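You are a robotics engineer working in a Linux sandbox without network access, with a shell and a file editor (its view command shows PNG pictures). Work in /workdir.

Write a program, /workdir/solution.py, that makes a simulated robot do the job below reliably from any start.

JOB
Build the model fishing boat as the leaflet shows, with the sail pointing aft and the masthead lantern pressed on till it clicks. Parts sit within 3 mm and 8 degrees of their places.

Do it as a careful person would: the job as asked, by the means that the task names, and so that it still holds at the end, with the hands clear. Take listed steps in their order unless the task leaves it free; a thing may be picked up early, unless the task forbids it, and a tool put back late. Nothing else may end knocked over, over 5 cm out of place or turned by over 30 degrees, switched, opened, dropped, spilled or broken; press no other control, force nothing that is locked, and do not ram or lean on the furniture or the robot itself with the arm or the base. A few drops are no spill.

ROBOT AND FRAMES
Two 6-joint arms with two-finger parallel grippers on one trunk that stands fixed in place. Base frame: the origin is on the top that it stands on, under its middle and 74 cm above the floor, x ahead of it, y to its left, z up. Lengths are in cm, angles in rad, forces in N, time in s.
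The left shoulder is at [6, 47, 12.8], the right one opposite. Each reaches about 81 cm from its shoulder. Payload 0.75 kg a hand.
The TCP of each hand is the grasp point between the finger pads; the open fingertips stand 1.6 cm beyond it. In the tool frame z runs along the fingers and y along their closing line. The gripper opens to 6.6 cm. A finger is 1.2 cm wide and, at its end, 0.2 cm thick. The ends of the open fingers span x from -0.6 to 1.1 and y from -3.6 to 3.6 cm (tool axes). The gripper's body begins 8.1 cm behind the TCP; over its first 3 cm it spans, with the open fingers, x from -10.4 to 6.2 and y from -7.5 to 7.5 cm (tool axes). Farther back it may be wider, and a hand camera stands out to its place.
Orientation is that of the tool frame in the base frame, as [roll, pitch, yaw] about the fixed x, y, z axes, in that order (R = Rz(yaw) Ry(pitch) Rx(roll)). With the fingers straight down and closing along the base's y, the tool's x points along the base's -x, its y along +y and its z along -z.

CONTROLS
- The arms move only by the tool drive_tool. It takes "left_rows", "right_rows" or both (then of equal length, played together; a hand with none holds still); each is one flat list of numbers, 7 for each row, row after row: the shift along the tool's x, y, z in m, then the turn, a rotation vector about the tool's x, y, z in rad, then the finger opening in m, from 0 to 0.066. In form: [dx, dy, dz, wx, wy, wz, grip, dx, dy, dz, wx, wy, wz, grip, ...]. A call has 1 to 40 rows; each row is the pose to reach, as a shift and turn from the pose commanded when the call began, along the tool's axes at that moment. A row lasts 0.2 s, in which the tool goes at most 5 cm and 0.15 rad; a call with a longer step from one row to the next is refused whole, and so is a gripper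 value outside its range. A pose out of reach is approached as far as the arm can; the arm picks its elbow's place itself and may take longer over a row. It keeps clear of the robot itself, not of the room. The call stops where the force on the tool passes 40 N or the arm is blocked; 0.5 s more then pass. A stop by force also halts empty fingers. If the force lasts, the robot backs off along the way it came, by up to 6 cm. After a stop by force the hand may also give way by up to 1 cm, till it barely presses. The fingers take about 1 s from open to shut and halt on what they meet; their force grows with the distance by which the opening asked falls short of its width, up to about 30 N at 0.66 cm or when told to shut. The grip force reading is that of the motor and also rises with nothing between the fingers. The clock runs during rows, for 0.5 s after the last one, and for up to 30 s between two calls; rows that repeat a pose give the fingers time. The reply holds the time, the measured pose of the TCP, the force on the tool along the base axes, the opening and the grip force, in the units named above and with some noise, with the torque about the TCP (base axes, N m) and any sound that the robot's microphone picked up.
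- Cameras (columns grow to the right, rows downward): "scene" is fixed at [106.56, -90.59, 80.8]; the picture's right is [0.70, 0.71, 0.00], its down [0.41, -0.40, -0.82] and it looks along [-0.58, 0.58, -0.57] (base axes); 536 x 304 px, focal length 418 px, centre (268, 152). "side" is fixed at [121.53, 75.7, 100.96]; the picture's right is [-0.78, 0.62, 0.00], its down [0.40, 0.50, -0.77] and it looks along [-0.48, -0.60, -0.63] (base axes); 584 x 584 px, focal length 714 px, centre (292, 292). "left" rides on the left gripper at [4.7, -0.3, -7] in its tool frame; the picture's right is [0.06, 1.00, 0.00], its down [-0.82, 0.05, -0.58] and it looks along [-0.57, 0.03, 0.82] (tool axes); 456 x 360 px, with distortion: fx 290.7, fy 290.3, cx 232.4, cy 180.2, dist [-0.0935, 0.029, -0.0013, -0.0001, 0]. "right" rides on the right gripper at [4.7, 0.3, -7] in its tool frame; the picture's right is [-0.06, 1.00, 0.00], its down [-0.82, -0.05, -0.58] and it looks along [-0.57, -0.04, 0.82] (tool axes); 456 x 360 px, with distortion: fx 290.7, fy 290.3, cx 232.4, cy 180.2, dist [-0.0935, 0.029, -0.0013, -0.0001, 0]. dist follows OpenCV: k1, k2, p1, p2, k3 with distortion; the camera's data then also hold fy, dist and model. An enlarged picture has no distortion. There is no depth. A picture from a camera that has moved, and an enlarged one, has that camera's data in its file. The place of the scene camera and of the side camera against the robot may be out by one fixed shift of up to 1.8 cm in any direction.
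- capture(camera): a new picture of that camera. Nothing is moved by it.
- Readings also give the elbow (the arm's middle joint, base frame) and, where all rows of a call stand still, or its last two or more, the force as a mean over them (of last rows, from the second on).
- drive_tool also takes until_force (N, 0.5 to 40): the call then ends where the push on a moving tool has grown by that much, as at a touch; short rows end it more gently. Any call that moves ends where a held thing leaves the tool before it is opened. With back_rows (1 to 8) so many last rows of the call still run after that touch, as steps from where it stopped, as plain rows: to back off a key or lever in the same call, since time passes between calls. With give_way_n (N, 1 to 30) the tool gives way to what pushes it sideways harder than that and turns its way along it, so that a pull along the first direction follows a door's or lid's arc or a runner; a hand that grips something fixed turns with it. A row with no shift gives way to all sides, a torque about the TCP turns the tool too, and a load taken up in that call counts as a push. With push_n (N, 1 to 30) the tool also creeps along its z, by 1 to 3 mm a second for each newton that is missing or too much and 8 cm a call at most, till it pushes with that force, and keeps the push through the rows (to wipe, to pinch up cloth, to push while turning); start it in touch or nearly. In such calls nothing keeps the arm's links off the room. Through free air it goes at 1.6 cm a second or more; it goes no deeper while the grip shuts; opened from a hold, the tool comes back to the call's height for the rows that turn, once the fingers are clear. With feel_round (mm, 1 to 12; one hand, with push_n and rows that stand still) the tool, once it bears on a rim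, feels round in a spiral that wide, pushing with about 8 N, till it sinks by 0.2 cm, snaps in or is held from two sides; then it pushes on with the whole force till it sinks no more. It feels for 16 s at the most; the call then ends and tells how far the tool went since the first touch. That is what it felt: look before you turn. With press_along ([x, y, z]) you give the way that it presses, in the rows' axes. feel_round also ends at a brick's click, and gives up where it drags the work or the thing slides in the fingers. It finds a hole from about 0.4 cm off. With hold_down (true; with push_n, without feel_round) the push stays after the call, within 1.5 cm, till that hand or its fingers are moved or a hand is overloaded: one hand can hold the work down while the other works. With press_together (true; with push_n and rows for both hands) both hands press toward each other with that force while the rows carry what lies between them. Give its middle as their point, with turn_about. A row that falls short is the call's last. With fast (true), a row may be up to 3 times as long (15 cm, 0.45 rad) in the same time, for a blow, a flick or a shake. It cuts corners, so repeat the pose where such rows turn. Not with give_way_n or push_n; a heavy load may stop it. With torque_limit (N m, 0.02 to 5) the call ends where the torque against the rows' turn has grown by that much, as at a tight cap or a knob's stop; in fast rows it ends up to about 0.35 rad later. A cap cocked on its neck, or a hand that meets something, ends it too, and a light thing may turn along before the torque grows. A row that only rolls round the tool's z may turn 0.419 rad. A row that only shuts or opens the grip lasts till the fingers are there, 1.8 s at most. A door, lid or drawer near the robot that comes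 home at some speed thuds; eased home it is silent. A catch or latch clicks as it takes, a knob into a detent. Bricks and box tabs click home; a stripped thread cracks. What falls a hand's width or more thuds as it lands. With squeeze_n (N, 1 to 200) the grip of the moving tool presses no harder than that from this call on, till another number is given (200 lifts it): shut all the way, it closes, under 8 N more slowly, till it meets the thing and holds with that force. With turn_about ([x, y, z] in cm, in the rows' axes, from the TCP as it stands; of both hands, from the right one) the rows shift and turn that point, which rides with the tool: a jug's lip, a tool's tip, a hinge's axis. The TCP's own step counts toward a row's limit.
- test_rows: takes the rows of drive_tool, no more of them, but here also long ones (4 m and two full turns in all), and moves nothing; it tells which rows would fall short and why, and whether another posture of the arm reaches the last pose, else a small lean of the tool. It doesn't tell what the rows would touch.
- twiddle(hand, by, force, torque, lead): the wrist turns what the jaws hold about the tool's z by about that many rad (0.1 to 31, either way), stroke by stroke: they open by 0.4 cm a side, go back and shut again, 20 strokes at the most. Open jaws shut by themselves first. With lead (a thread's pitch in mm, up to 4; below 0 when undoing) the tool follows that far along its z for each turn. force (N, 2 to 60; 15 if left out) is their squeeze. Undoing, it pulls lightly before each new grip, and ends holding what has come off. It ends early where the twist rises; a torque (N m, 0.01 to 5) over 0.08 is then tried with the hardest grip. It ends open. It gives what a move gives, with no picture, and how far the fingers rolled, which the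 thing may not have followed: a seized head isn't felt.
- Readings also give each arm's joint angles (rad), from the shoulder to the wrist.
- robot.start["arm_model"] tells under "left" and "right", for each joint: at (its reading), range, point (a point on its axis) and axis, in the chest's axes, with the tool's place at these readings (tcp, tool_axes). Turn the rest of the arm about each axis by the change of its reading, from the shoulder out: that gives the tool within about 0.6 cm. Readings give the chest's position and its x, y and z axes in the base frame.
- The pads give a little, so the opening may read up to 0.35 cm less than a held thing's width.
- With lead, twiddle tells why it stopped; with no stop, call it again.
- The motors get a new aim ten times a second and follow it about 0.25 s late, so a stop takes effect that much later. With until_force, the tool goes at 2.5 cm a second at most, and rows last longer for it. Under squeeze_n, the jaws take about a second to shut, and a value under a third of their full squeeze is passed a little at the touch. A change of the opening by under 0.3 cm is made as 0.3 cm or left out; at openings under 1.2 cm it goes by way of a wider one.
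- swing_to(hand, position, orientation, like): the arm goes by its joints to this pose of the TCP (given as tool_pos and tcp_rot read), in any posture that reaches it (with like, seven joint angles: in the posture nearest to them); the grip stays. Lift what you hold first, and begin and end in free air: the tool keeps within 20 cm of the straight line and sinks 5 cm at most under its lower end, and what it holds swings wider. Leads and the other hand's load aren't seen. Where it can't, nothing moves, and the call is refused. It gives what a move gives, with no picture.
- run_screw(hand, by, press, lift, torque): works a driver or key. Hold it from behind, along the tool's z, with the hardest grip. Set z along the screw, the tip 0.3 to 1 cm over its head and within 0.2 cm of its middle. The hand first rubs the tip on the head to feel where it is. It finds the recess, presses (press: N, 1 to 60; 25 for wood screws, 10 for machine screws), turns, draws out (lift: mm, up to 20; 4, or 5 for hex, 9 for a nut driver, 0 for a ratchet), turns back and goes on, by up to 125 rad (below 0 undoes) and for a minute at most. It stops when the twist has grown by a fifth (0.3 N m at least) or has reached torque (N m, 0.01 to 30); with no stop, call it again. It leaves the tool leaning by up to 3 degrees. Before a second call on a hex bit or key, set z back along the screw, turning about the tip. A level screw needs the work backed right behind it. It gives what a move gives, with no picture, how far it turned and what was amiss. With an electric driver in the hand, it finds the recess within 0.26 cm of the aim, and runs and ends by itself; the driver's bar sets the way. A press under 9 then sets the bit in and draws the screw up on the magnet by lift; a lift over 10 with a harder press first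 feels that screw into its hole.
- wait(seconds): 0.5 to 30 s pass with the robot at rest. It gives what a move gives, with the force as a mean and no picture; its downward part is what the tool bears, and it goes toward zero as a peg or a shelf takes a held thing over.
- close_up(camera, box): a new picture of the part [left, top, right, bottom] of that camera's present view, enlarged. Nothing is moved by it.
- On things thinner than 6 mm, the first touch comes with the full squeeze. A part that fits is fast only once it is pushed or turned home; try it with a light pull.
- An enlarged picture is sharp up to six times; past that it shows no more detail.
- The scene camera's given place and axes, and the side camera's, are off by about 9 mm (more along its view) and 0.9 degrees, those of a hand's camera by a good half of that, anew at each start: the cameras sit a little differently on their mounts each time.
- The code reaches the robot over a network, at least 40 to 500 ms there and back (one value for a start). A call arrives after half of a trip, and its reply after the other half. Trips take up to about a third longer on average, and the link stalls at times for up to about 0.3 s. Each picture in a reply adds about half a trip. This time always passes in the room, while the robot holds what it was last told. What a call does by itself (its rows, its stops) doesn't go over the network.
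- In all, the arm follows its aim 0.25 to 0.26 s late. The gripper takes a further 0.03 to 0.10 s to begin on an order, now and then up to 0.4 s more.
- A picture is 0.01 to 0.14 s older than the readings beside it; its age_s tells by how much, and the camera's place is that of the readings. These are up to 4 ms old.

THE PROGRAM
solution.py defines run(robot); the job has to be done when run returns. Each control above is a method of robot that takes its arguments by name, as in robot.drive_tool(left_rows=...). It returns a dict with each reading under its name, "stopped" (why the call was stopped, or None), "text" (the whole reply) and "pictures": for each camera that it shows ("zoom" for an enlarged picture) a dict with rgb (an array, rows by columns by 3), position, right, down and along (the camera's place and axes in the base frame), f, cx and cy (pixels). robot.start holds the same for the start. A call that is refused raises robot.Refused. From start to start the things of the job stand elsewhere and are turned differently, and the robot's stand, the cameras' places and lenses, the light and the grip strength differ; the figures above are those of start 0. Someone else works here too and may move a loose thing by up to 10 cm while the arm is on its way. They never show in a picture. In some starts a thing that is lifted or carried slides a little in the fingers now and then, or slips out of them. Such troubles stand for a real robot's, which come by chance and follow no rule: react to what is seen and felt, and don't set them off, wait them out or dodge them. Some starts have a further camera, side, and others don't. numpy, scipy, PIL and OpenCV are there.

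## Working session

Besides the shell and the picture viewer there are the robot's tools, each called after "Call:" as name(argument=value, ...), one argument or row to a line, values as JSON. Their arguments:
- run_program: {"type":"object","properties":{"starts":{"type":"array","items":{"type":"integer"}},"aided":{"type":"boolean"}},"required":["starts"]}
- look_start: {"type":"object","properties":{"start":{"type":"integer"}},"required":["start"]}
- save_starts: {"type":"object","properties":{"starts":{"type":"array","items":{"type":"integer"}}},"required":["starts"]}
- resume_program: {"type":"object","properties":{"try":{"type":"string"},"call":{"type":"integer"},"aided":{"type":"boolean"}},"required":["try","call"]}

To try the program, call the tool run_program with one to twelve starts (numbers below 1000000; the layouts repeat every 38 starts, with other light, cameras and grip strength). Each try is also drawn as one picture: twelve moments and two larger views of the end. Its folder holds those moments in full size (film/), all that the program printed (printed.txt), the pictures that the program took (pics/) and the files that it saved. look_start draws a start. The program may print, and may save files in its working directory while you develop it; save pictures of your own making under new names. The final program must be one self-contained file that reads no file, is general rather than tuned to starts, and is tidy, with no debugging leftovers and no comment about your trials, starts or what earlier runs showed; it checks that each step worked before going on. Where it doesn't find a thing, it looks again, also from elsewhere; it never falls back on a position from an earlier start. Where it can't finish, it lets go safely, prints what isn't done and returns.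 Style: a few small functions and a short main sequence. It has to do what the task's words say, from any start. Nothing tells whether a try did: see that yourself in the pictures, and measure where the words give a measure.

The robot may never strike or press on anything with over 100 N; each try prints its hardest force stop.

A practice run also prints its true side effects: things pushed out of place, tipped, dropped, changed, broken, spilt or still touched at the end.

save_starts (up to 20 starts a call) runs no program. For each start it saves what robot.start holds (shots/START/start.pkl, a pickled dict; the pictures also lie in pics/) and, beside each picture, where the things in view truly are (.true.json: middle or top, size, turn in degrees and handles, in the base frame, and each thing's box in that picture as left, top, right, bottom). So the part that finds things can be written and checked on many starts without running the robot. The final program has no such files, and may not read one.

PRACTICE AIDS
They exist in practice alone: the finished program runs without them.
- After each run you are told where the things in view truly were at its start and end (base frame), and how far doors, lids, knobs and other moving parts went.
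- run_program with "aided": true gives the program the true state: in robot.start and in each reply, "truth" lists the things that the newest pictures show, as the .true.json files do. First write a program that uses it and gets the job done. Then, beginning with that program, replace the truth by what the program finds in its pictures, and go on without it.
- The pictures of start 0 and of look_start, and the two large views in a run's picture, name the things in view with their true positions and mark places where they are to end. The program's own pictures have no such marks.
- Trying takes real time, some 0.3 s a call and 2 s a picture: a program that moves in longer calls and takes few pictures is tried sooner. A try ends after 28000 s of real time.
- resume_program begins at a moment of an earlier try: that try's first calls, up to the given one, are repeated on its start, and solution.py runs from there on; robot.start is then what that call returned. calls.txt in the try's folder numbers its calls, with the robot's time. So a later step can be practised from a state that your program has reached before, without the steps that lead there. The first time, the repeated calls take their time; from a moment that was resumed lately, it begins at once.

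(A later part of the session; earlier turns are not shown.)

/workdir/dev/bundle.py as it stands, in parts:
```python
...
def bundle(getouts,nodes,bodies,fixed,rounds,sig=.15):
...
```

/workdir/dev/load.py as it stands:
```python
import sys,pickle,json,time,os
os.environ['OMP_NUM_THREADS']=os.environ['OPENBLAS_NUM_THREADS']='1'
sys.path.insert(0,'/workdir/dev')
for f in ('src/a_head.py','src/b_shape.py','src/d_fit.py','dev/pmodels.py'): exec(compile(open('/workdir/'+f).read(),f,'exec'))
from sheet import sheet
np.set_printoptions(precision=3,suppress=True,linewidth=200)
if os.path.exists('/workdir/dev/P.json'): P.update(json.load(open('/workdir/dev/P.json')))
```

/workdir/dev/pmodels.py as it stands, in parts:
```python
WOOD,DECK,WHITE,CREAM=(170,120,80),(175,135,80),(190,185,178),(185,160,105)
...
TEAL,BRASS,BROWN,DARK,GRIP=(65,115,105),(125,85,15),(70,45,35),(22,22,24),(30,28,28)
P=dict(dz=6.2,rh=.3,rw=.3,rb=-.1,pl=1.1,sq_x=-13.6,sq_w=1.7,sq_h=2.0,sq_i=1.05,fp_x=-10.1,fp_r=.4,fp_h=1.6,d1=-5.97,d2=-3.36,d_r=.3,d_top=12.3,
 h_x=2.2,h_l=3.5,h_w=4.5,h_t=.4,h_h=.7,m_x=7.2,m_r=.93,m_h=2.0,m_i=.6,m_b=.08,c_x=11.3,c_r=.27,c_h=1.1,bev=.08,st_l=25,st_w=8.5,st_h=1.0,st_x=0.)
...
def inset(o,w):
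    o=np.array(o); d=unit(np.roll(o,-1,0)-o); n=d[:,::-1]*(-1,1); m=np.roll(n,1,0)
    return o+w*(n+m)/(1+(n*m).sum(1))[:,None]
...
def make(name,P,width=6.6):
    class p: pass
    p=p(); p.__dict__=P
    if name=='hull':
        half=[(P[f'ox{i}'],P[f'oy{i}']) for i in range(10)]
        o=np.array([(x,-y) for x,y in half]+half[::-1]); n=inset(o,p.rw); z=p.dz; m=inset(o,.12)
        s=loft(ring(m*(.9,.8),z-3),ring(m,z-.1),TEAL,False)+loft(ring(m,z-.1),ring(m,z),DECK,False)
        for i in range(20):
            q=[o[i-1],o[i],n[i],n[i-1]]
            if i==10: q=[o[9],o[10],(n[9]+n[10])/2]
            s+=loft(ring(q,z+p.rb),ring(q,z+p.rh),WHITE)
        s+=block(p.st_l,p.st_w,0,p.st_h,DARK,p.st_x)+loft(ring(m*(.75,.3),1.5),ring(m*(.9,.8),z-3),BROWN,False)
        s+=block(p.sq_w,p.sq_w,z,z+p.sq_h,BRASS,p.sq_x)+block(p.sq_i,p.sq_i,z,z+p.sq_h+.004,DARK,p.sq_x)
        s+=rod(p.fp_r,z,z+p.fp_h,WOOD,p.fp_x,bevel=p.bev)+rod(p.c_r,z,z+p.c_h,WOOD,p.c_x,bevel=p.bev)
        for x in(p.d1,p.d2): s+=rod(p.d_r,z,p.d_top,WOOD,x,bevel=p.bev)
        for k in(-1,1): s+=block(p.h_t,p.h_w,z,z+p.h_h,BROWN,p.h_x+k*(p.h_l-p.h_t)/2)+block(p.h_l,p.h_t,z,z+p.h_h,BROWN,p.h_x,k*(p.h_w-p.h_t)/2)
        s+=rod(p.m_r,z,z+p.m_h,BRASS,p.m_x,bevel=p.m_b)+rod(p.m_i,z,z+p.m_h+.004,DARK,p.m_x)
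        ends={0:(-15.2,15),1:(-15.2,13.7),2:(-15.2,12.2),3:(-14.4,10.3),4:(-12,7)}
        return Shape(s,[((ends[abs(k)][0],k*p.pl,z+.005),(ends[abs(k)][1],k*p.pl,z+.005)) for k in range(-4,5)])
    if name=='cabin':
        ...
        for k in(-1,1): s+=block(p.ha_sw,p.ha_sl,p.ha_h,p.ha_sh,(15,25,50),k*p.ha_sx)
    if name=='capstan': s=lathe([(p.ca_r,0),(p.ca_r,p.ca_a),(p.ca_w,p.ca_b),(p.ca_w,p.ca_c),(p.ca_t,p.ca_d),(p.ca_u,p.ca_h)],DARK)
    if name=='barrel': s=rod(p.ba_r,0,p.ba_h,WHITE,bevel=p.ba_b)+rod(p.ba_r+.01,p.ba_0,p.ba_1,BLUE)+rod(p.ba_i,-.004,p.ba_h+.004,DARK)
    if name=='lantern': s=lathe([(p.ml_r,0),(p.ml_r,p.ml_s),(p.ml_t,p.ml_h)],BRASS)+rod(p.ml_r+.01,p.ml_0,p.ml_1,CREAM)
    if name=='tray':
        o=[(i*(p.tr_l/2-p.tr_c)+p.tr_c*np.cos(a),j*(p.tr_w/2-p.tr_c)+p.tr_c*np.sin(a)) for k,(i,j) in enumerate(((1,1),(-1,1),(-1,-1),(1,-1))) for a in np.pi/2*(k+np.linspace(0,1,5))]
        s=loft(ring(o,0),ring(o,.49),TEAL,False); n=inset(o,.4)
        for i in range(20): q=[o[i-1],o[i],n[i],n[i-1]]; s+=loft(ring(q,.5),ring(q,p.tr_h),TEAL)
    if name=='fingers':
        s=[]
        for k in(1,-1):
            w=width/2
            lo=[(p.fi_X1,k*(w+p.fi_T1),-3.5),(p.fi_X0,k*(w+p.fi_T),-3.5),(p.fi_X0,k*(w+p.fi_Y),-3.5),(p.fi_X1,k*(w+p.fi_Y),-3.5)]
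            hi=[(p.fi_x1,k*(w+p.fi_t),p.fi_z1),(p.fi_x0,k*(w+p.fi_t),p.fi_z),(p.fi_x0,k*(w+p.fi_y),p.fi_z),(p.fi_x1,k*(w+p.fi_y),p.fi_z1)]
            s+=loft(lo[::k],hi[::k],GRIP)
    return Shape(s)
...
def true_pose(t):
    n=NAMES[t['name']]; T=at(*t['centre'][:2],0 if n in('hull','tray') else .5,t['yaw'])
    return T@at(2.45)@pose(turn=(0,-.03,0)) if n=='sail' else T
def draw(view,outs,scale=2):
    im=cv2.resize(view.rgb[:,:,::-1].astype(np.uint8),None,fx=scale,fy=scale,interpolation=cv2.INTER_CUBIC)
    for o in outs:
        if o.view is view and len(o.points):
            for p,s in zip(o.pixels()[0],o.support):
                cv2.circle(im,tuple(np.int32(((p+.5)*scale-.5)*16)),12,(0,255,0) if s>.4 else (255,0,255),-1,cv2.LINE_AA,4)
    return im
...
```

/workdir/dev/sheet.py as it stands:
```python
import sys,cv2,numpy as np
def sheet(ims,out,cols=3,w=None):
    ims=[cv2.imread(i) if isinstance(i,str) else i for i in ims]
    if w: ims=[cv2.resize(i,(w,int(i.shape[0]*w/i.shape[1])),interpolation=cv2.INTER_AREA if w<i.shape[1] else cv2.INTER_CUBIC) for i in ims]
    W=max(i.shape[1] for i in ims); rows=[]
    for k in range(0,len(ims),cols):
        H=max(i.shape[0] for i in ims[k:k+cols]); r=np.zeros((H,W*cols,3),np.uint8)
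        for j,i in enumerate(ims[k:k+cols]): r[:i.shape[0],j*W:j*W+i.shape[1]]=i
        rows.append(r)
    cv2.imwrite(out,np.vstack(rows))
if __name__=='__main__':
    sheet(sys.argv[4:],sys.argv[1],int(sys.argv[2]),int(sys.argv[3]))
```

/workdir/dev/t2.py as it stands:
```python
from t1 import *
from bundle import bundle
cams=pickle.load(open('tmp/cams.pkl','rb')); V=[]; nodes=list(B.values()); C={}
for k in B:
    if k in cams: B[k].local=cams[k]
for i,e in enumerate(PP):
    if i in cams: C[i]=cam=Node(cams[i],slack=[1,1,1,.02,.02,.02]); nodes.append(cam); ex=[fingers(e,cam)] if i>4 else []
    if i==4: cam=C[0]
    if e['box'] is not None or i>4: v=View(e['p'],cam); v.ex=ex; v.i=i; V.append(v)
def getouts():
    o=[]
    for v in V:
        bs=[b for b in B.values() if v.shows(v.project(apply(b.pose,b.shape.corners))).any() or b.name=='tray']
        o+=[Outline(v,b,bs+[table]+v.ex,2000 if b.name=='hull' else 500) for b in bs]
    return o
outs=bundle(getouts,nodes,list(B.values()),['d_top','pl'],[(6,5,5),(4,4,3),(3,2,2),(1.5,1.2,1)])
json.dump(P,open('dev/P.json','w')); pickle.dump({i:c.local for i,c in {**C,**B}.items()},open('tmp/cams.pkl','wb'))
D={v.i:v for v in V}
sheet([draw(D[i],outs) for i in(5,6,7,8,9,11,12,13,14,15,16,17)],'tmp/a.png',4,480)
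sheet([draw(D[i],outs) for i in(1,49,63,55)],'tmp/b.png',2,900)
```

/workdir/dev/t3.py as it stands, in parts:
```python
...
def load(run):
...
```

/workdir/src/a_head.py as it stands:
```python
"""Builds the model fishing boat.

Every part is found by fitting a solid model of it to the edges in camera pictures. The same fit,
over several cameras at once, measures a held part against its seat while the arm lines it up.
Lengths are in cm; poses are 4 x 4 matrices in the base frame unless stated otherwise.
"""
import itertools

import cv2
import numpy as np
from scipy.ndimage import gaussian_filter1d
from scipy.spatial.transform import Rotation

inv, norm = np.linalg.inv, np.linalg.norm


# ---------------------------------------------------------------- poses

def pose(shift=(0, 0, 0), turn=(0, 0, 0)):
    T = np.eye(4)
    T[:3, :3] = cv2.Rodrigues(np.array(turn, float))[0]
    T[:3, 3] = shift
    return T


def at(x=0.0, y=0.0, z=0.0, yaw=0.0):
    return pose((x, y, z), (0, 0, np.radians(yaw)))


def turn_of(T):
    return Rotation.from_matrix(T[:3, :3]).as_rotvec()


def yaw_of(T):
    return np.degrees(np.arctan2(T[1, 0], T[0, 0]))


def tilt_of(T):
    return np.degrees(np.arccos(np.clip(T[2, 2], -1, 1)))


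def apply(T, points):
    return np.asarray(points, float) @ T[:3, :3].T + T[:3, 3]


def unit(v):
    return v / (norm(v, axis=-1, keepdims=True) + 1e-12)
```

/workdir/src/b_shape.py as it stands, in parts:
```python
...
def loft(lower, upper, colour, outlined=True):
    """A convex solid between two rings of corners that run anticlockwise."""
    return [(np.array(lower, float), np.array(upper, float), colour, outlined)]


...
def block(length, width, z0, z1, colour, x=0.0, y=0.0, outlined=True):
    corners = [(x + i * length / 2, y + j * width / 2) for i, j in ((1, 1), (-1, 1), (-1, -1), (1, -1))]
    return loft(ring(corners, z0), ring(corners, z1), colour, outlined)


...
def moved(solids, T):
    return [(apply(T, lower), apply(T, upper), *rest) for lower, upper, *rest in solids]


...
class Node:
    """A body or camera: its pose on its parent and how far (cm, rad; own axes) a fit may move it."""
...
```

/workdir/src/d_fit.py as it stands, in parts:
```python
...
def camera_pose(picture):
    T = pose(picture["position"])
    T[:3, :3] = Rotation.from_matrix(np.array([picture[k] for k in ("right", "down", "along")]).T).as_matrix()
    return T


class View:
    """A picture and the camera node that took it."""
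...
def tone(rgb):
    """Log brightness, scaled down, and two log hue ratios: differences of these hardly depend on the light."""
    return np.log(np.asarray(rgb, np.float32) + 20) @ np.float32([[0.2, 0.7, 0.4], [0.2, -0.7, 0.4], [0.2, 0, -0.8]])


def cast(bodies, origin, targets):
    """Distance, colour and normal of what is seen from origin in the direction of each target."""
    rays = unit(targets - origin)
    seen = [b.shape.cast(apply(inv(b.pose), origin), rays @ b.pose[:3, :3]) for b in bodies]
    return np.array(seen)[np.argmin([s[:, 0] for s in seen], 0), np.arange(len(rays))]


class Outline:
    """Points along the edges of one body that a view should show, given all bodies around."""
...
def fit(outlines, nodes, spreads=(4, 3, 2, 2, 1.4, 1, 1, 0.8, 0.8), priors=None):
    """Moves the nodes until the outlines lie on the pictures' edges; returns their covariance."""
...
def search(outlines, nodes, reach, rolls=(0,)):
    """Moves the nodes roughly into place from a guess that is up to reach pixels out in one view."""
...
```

View /workdir/tmp/a.png

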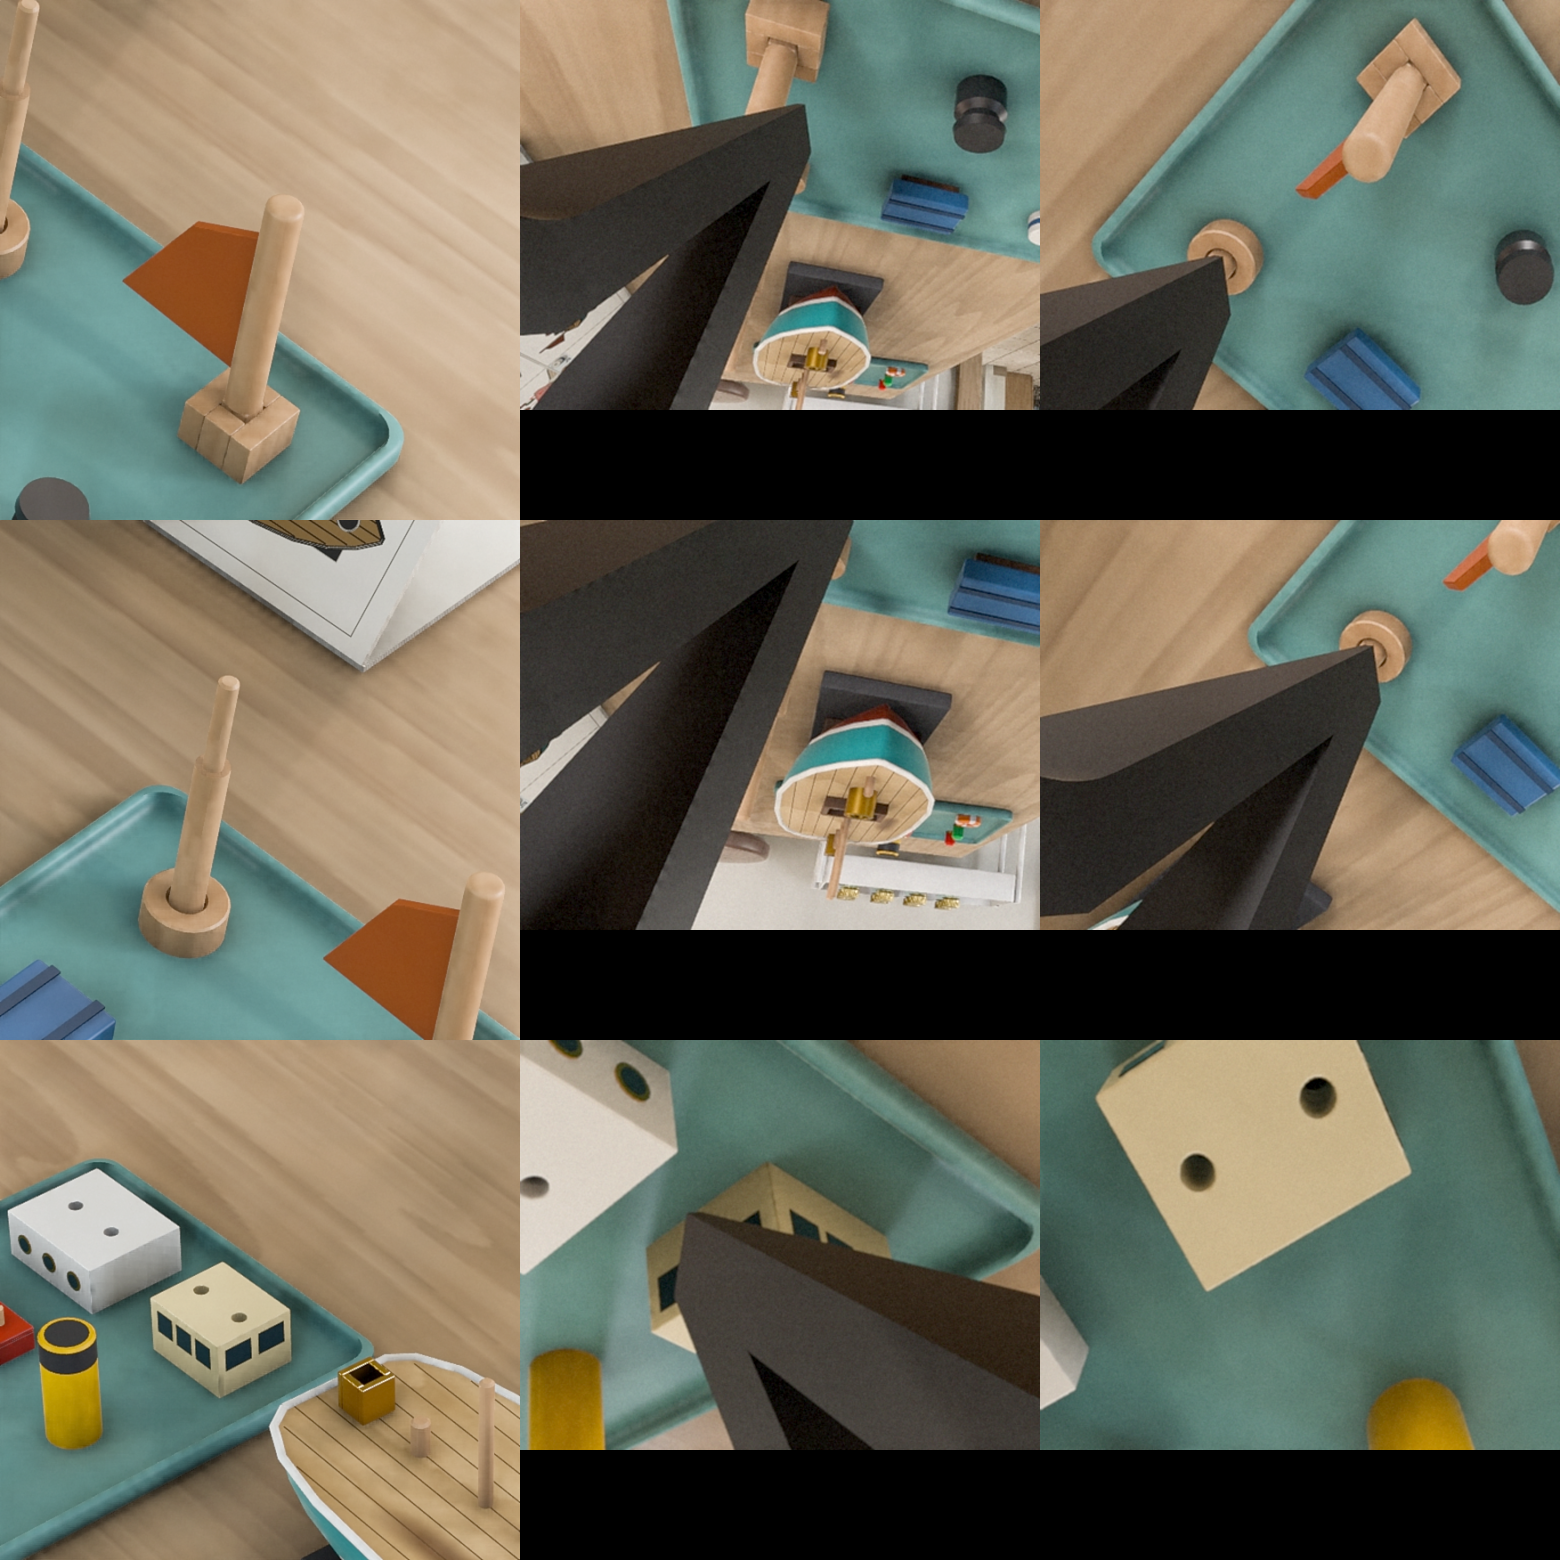

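```bash
cd /workdir && python - <<'EOF'
s=open('dev/pmodels.py').read()
a=s.index("        for i in range(20):\n            q=[o[i-1]"); b=s.index("        s+=block(p.st_l")
s=s[:a]+"""        c=inset(o,.2)
        for a,b in zip(c,np.roll(c,1,0)):
            s+=moved(rod(p.rr,0,norm(b-a),WHITE),at(*a,z+p.rz,np.degrees(np.arctan2(*(b-a)[::-1])))@pose(turn=(0,np.pi/2,0)))
"""+s[b:]
s=s.replace("m=inset(o,.12)","m=inset(o,.2)").replace("P=dict(dz=6.2,","P=dict(rr=.2,rz=0.,lf_y0=-9.6,lf_y1=4.,lf_z0=.2,lf_z1=26.4,lf_w=42.,dz=6.2,")
s=s.replace("    if name=='fingers':","""    if name=='leaflet':
        s=loft(*[[(i*p.lf_w/2,y+j,z) for i,j in((1,.3),(-1,.3),(-1,0),(1,0))] for y,z in((p.lf_y0,p.lf_z0),(p.lf_y1,p.lf_z1))],WHITE)
    if name=='fingers':""").replace("NAMES={","NAMES={'boat leaflet':'leaflet',").replace("('hull','tray') else","('hull','tray','leaflet') else")
open('dev/pmodels.py','w').write(s)
s=open('dev/bundle.py').read().replace("own={","own={'leaflet':['lf'],"); open('dev/bundle.py','w').write(s)
import json
P=json.load(open('dev/P.json')); P.update(fm_s=8.5,fm_h=12,fm_tb=.1,sa_z2=9.,sa_b=.1,sa_h=11.,sa_z3=3.5,sa_z0=3.5,m_b=.03,m_h=1.8,ba_b=.03,ba_h=1.38,dz=6.2); json.dump(P,open('dev/P.json','w'))
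s=open('dev/t2.py').read().replace("['d_top','pl']","['d_top','pl','fm_h','fm_tb','sa_b','m_b','ba_b','dz','lf_w']").replace("[(6,5,5),(4,4,3)","[(3,3,3),(3,3,2)")
s=s.replace("(5,6,7,8,9,11,12,13,14,15,16,17)],'tmp/a.png',4,480","(12,13,1,3,49,63)],'tmp/a.png',3,640")
open('dev/t2.py','w').write(s)
EOF
python dev/t2.py
```

```text
3 rms 0.962 support 0.736 92467
2 rms 0.803 support 0.773 92700
2 rms 0.789 support 0.773 92821
1 rms 0.576 support 0.781 92762
rr=0.191 rz=-0.001 lf_y0=-9.554? lf_y1=4.068? lf_z0=0.208 lf_z1=26.354? lf_w=42.000 dz=6.200 pl=1.100 sq_x=-13.416 sq_w=1.623 sq_h=1.749 sq_i=1.003 fp_x=-9.903 fp_r=0.388 fp_h=1.600 d1=-5.804 d2=-3.204 d_r=0.292 d_top=12.300 h_x=2.396 h_l=3.447 h_w=4.436 h_t=0.372 h_h=0.754 m_x=7.394 m_r=0.942 m_h=1.735 m_i=0.587 m_b=0.030 c_x=11.473 c_r=0.276 c_h=1.036 bev=0.102 st_l=24.831 st_w=8.333 st_h=1.194 st_x=0.020 ox0=-15.706 oy0=2.647 ox1=-14.956 oy1=3.745 ox2=-13.154 oy2=4.667 ox3=-10.173 oy3=5.286 ox4=-4.044? oy4=5.706 ox5=2.998 oy5=5.601 ox6=7.510 oy6=4.902 ox7=10.909 oy7=3.764 ox8=13.542 oy8=2.240 ox9=15.697 oy9=0.307 cab_l=6.014 cab_w=5.020 cab_h=2.345 cab_x1=-1.296 cab_x2=1.299 cab_r=0.321 cab_px=1.805 cab_pz=1.144 cab_pr=0.463 cab_pt=0.014 wh_l=4.616 wh_w=4.002 wh_h=2.757 wh_x1=-1.304 wh_x2=1.295 wh_r=0.323 wh_sx=1.307 wh_sw=0.990 wh_z0=1.288 wh_z1=2.362 wh_ex=0.901 wh_ew=1.371 rf_l=6.592 rf_w=5.379 rf_h=1.134 rf_bx=-1.508 rf_br=0.503 rf_bh=2.269 rf_lx=2.098 rf_ly=1.699 rf_lr=0.252 rf_lh=2.092 fu_r=1.203 fu_h=5.161 fu_b0=3.990 fu_b1=5.053 fu_i=0.940 fu_br=1.214 la_r=0.684 la_b=0.265 la_s=1.475 la_t=0.390 la_h=1.794 la_br=0.705 bu_r=1.503 bu_s=0.184 bu_t=1.303 bu_h=1.007 bu_i=0.528 bu_j=0.688 fm_r=0.607 fm_s=8.164 fm_t=0.347 fm_h=12.000 fm_tb=0.100 ho_r=1.508 ho_h=1.411 hs_w=2.659 hs_h=1.752 sa_r=0.607 sa_h=11.193 sa_f=1.142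 sa_fh=1.805 sa_t=0.372 sa_x0=-5.187 sa_z0=3.645 sa_x1=-3.005 sa_z1=8.011 sa_z2=9.438 sa_z3=3.253 sa_b=0.100 ha_l=3.555 ha_w=4.516 ha_z=0.730 ha_h=1.757 ha_pl=2.541 ha_pw=3.561 ha_sx=1.001 ha_sw=0.396 ha_sh=1.881 ha_sl=4.601 ca_r=1.190 ca_a=1.321 ca_w=0.899? ca_b=1.613? ca_c=1.894? ca_d=2.180 ca_t=1.194 ca_h=2.591 ca_u=1.104 ba_r=1.314 ba_h=1.333 ba_0=0.497 ba_1=0.863 ba_i=0.369 ba_b=0.030 ml_r=0.809 ml_0=0.463 ml_1=1.294 ml_s=1.449 ml_t=0.326 ml_h=2.051 tr_l=19.965 tr_w=25.968 tr_h=1.047 tr_c=1.109
```

View /workdir/tmp/a.png

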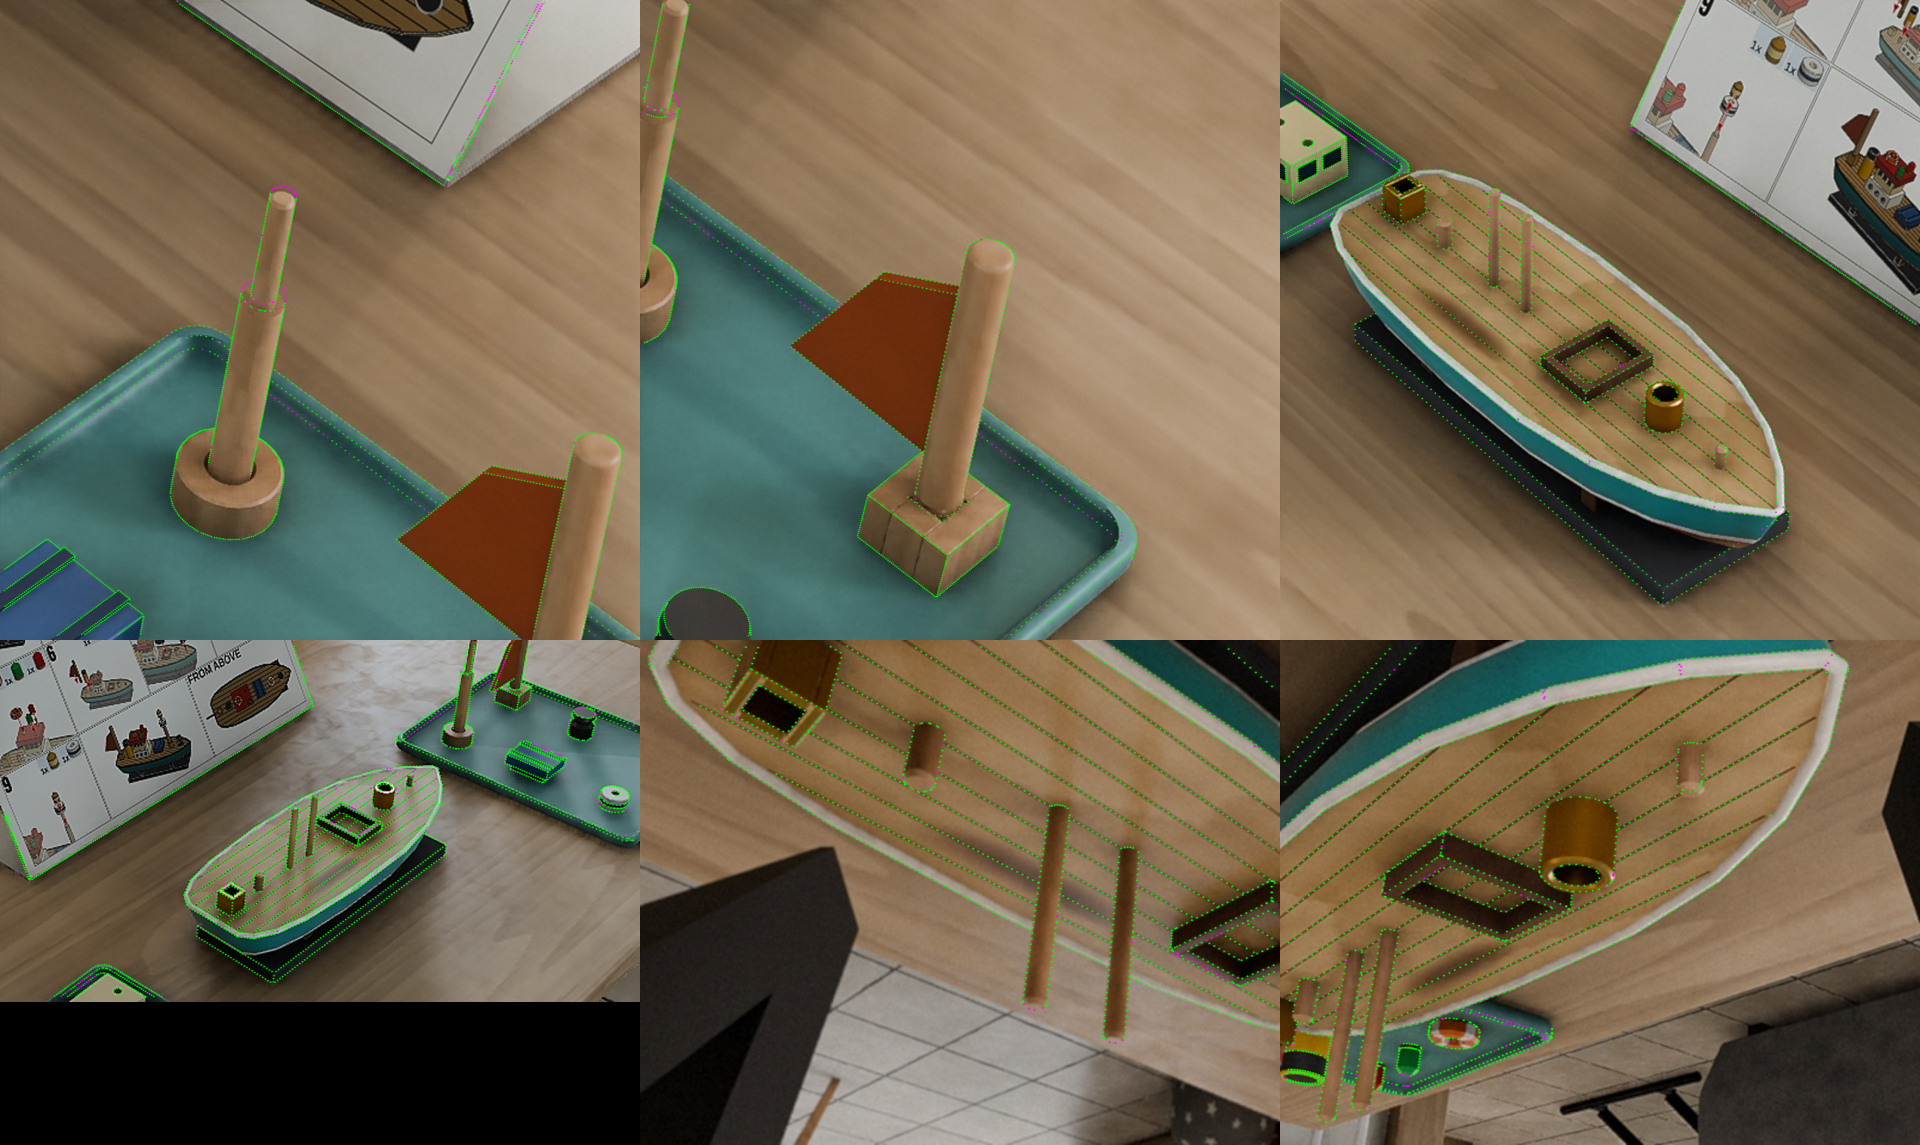

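```bash
cd /workdir && mkdir -p old && cp -r src old/src1 && sed -i "s#'src/a_head.py','src/b_shape.py','src/d_fit.py'#'old/src1/a_head.py','old/src1/b_shape.py','old/src1/d_fit.py'#" dev/load.py && cat > dev/t7.py <<'EOF'
from t3 import *
# measured colours per model colour, over views
import collections
acc=collections.defaultdict(list); ims=[]
for s in range(4):
    PP,B=load(f'007_start{s}')
    for c in('side','scene'):
        es=[e for e in PP if e['cam']==c and e['tag'] in('all','z')]
        cam=Node(camera_pose(es[0]['p']),slack=[1.2,1.2,1.2,.012,.012,.012]); vs=[View(e['p'],cam) for e in es]; C0=cam.local
        bs=list(B.values())+[table]; outs=lambda vs:[Outline(v,b,bs,1200 if b.name=='hull' else 150) for v in vs for b in B.values()]
        search(outs(vs[:1]),[cam],20,(-1,0,1)); fit(outs(vs[:1]),[cam],(2,2,1,1),[C0]); o=outs(vs[1:]); fit(o,[cam],priors=[C0])
        if s<2: ims.append(draw(vs[0],[Outline(vs[0],B['leaflet'],bs)]))
        for v in vs[1:]:
            u,w=np.meshgrid(np.arange(0,v.size[0],2),np.arange(0,v.size[1],2)); px=np.c_[u.ravel(),w.ravel()]
            r=cast(bs,cam.pose[:3,3],apply(cam.pose,np.c_[(px-v.centre)/v.focal,np.ones(len(px))]))
            for col in np.unique(r[:,1:4],axis=0):
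                k=(r[:,1:4]==col).all(1)
                if k.sum()>15: acc[tuple(col.astype(int).tolist())].append(np.median(v.rgb[px[k,1],px[k,0]],0))
for k,a in acc.items(): print(k,len(a),np.median(a,0),tone(a).std(0))
sheet(ims,'tmp/a.png',2,800)
EOF
python dev/t7.py
```

```text
(22, 22, 24) 24 [21. 20. 19.] [0.124 0.031 0.051]
(65, 115, 105) 24 [55.5 84.  82. ] [0.104 0.068 0.049]
(70, 45, 35) 18 [37. 26. 13.] [0.264 0.087 0.156]
(125, 85, 15) 24 [75.   47.    3.75] [0.104 0.121 0.2  ]
(150, 115, 85) 24 [128.  101.5  78.5] [0.087 0.031 0.072]
(170, 120, 80) 24 [113.   76.5  49.5] [0.073 0.029 0.037]
(175, 135, 80) 20 [145.5 117.5  80.5] [0.078 0.038 0.106]
(185, 160, 105) 22 [158.5 143.  102. ] [0.068 0.028 0.046]
(190, 185, 178) 24 [165. 157. 152.] [0.052 0.019 0.028]
(-1, -1, -1) 20 [114.5  95.5  75. ] [0.099 0.041 0.071]
(20, 115, 50) 11 [ 9.  91.5 33. ] [0.051 0.113 0.04 ]
(150, 30, 22) 11 [124.  21.   4.] [0.118 0.091 0.19 ]
(170, 115, 10) 13 [132.  93.   2.] [0.081 0.016 0.18 ]
(200, 85, 25) 11 [165.5  84.   38. ] [0.044 0.048 0.183]
(15, 25, 50) 10 [51.5 59.  76.5] [0.103 0.056 0.074]
(25, 60, 110) 10 [40.   63.5  89.75] [0.094 0.065 0.069]
(140, 55, 20) 10 [94.5 37.5 12. ] [0.041 0.022 0.064]
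```

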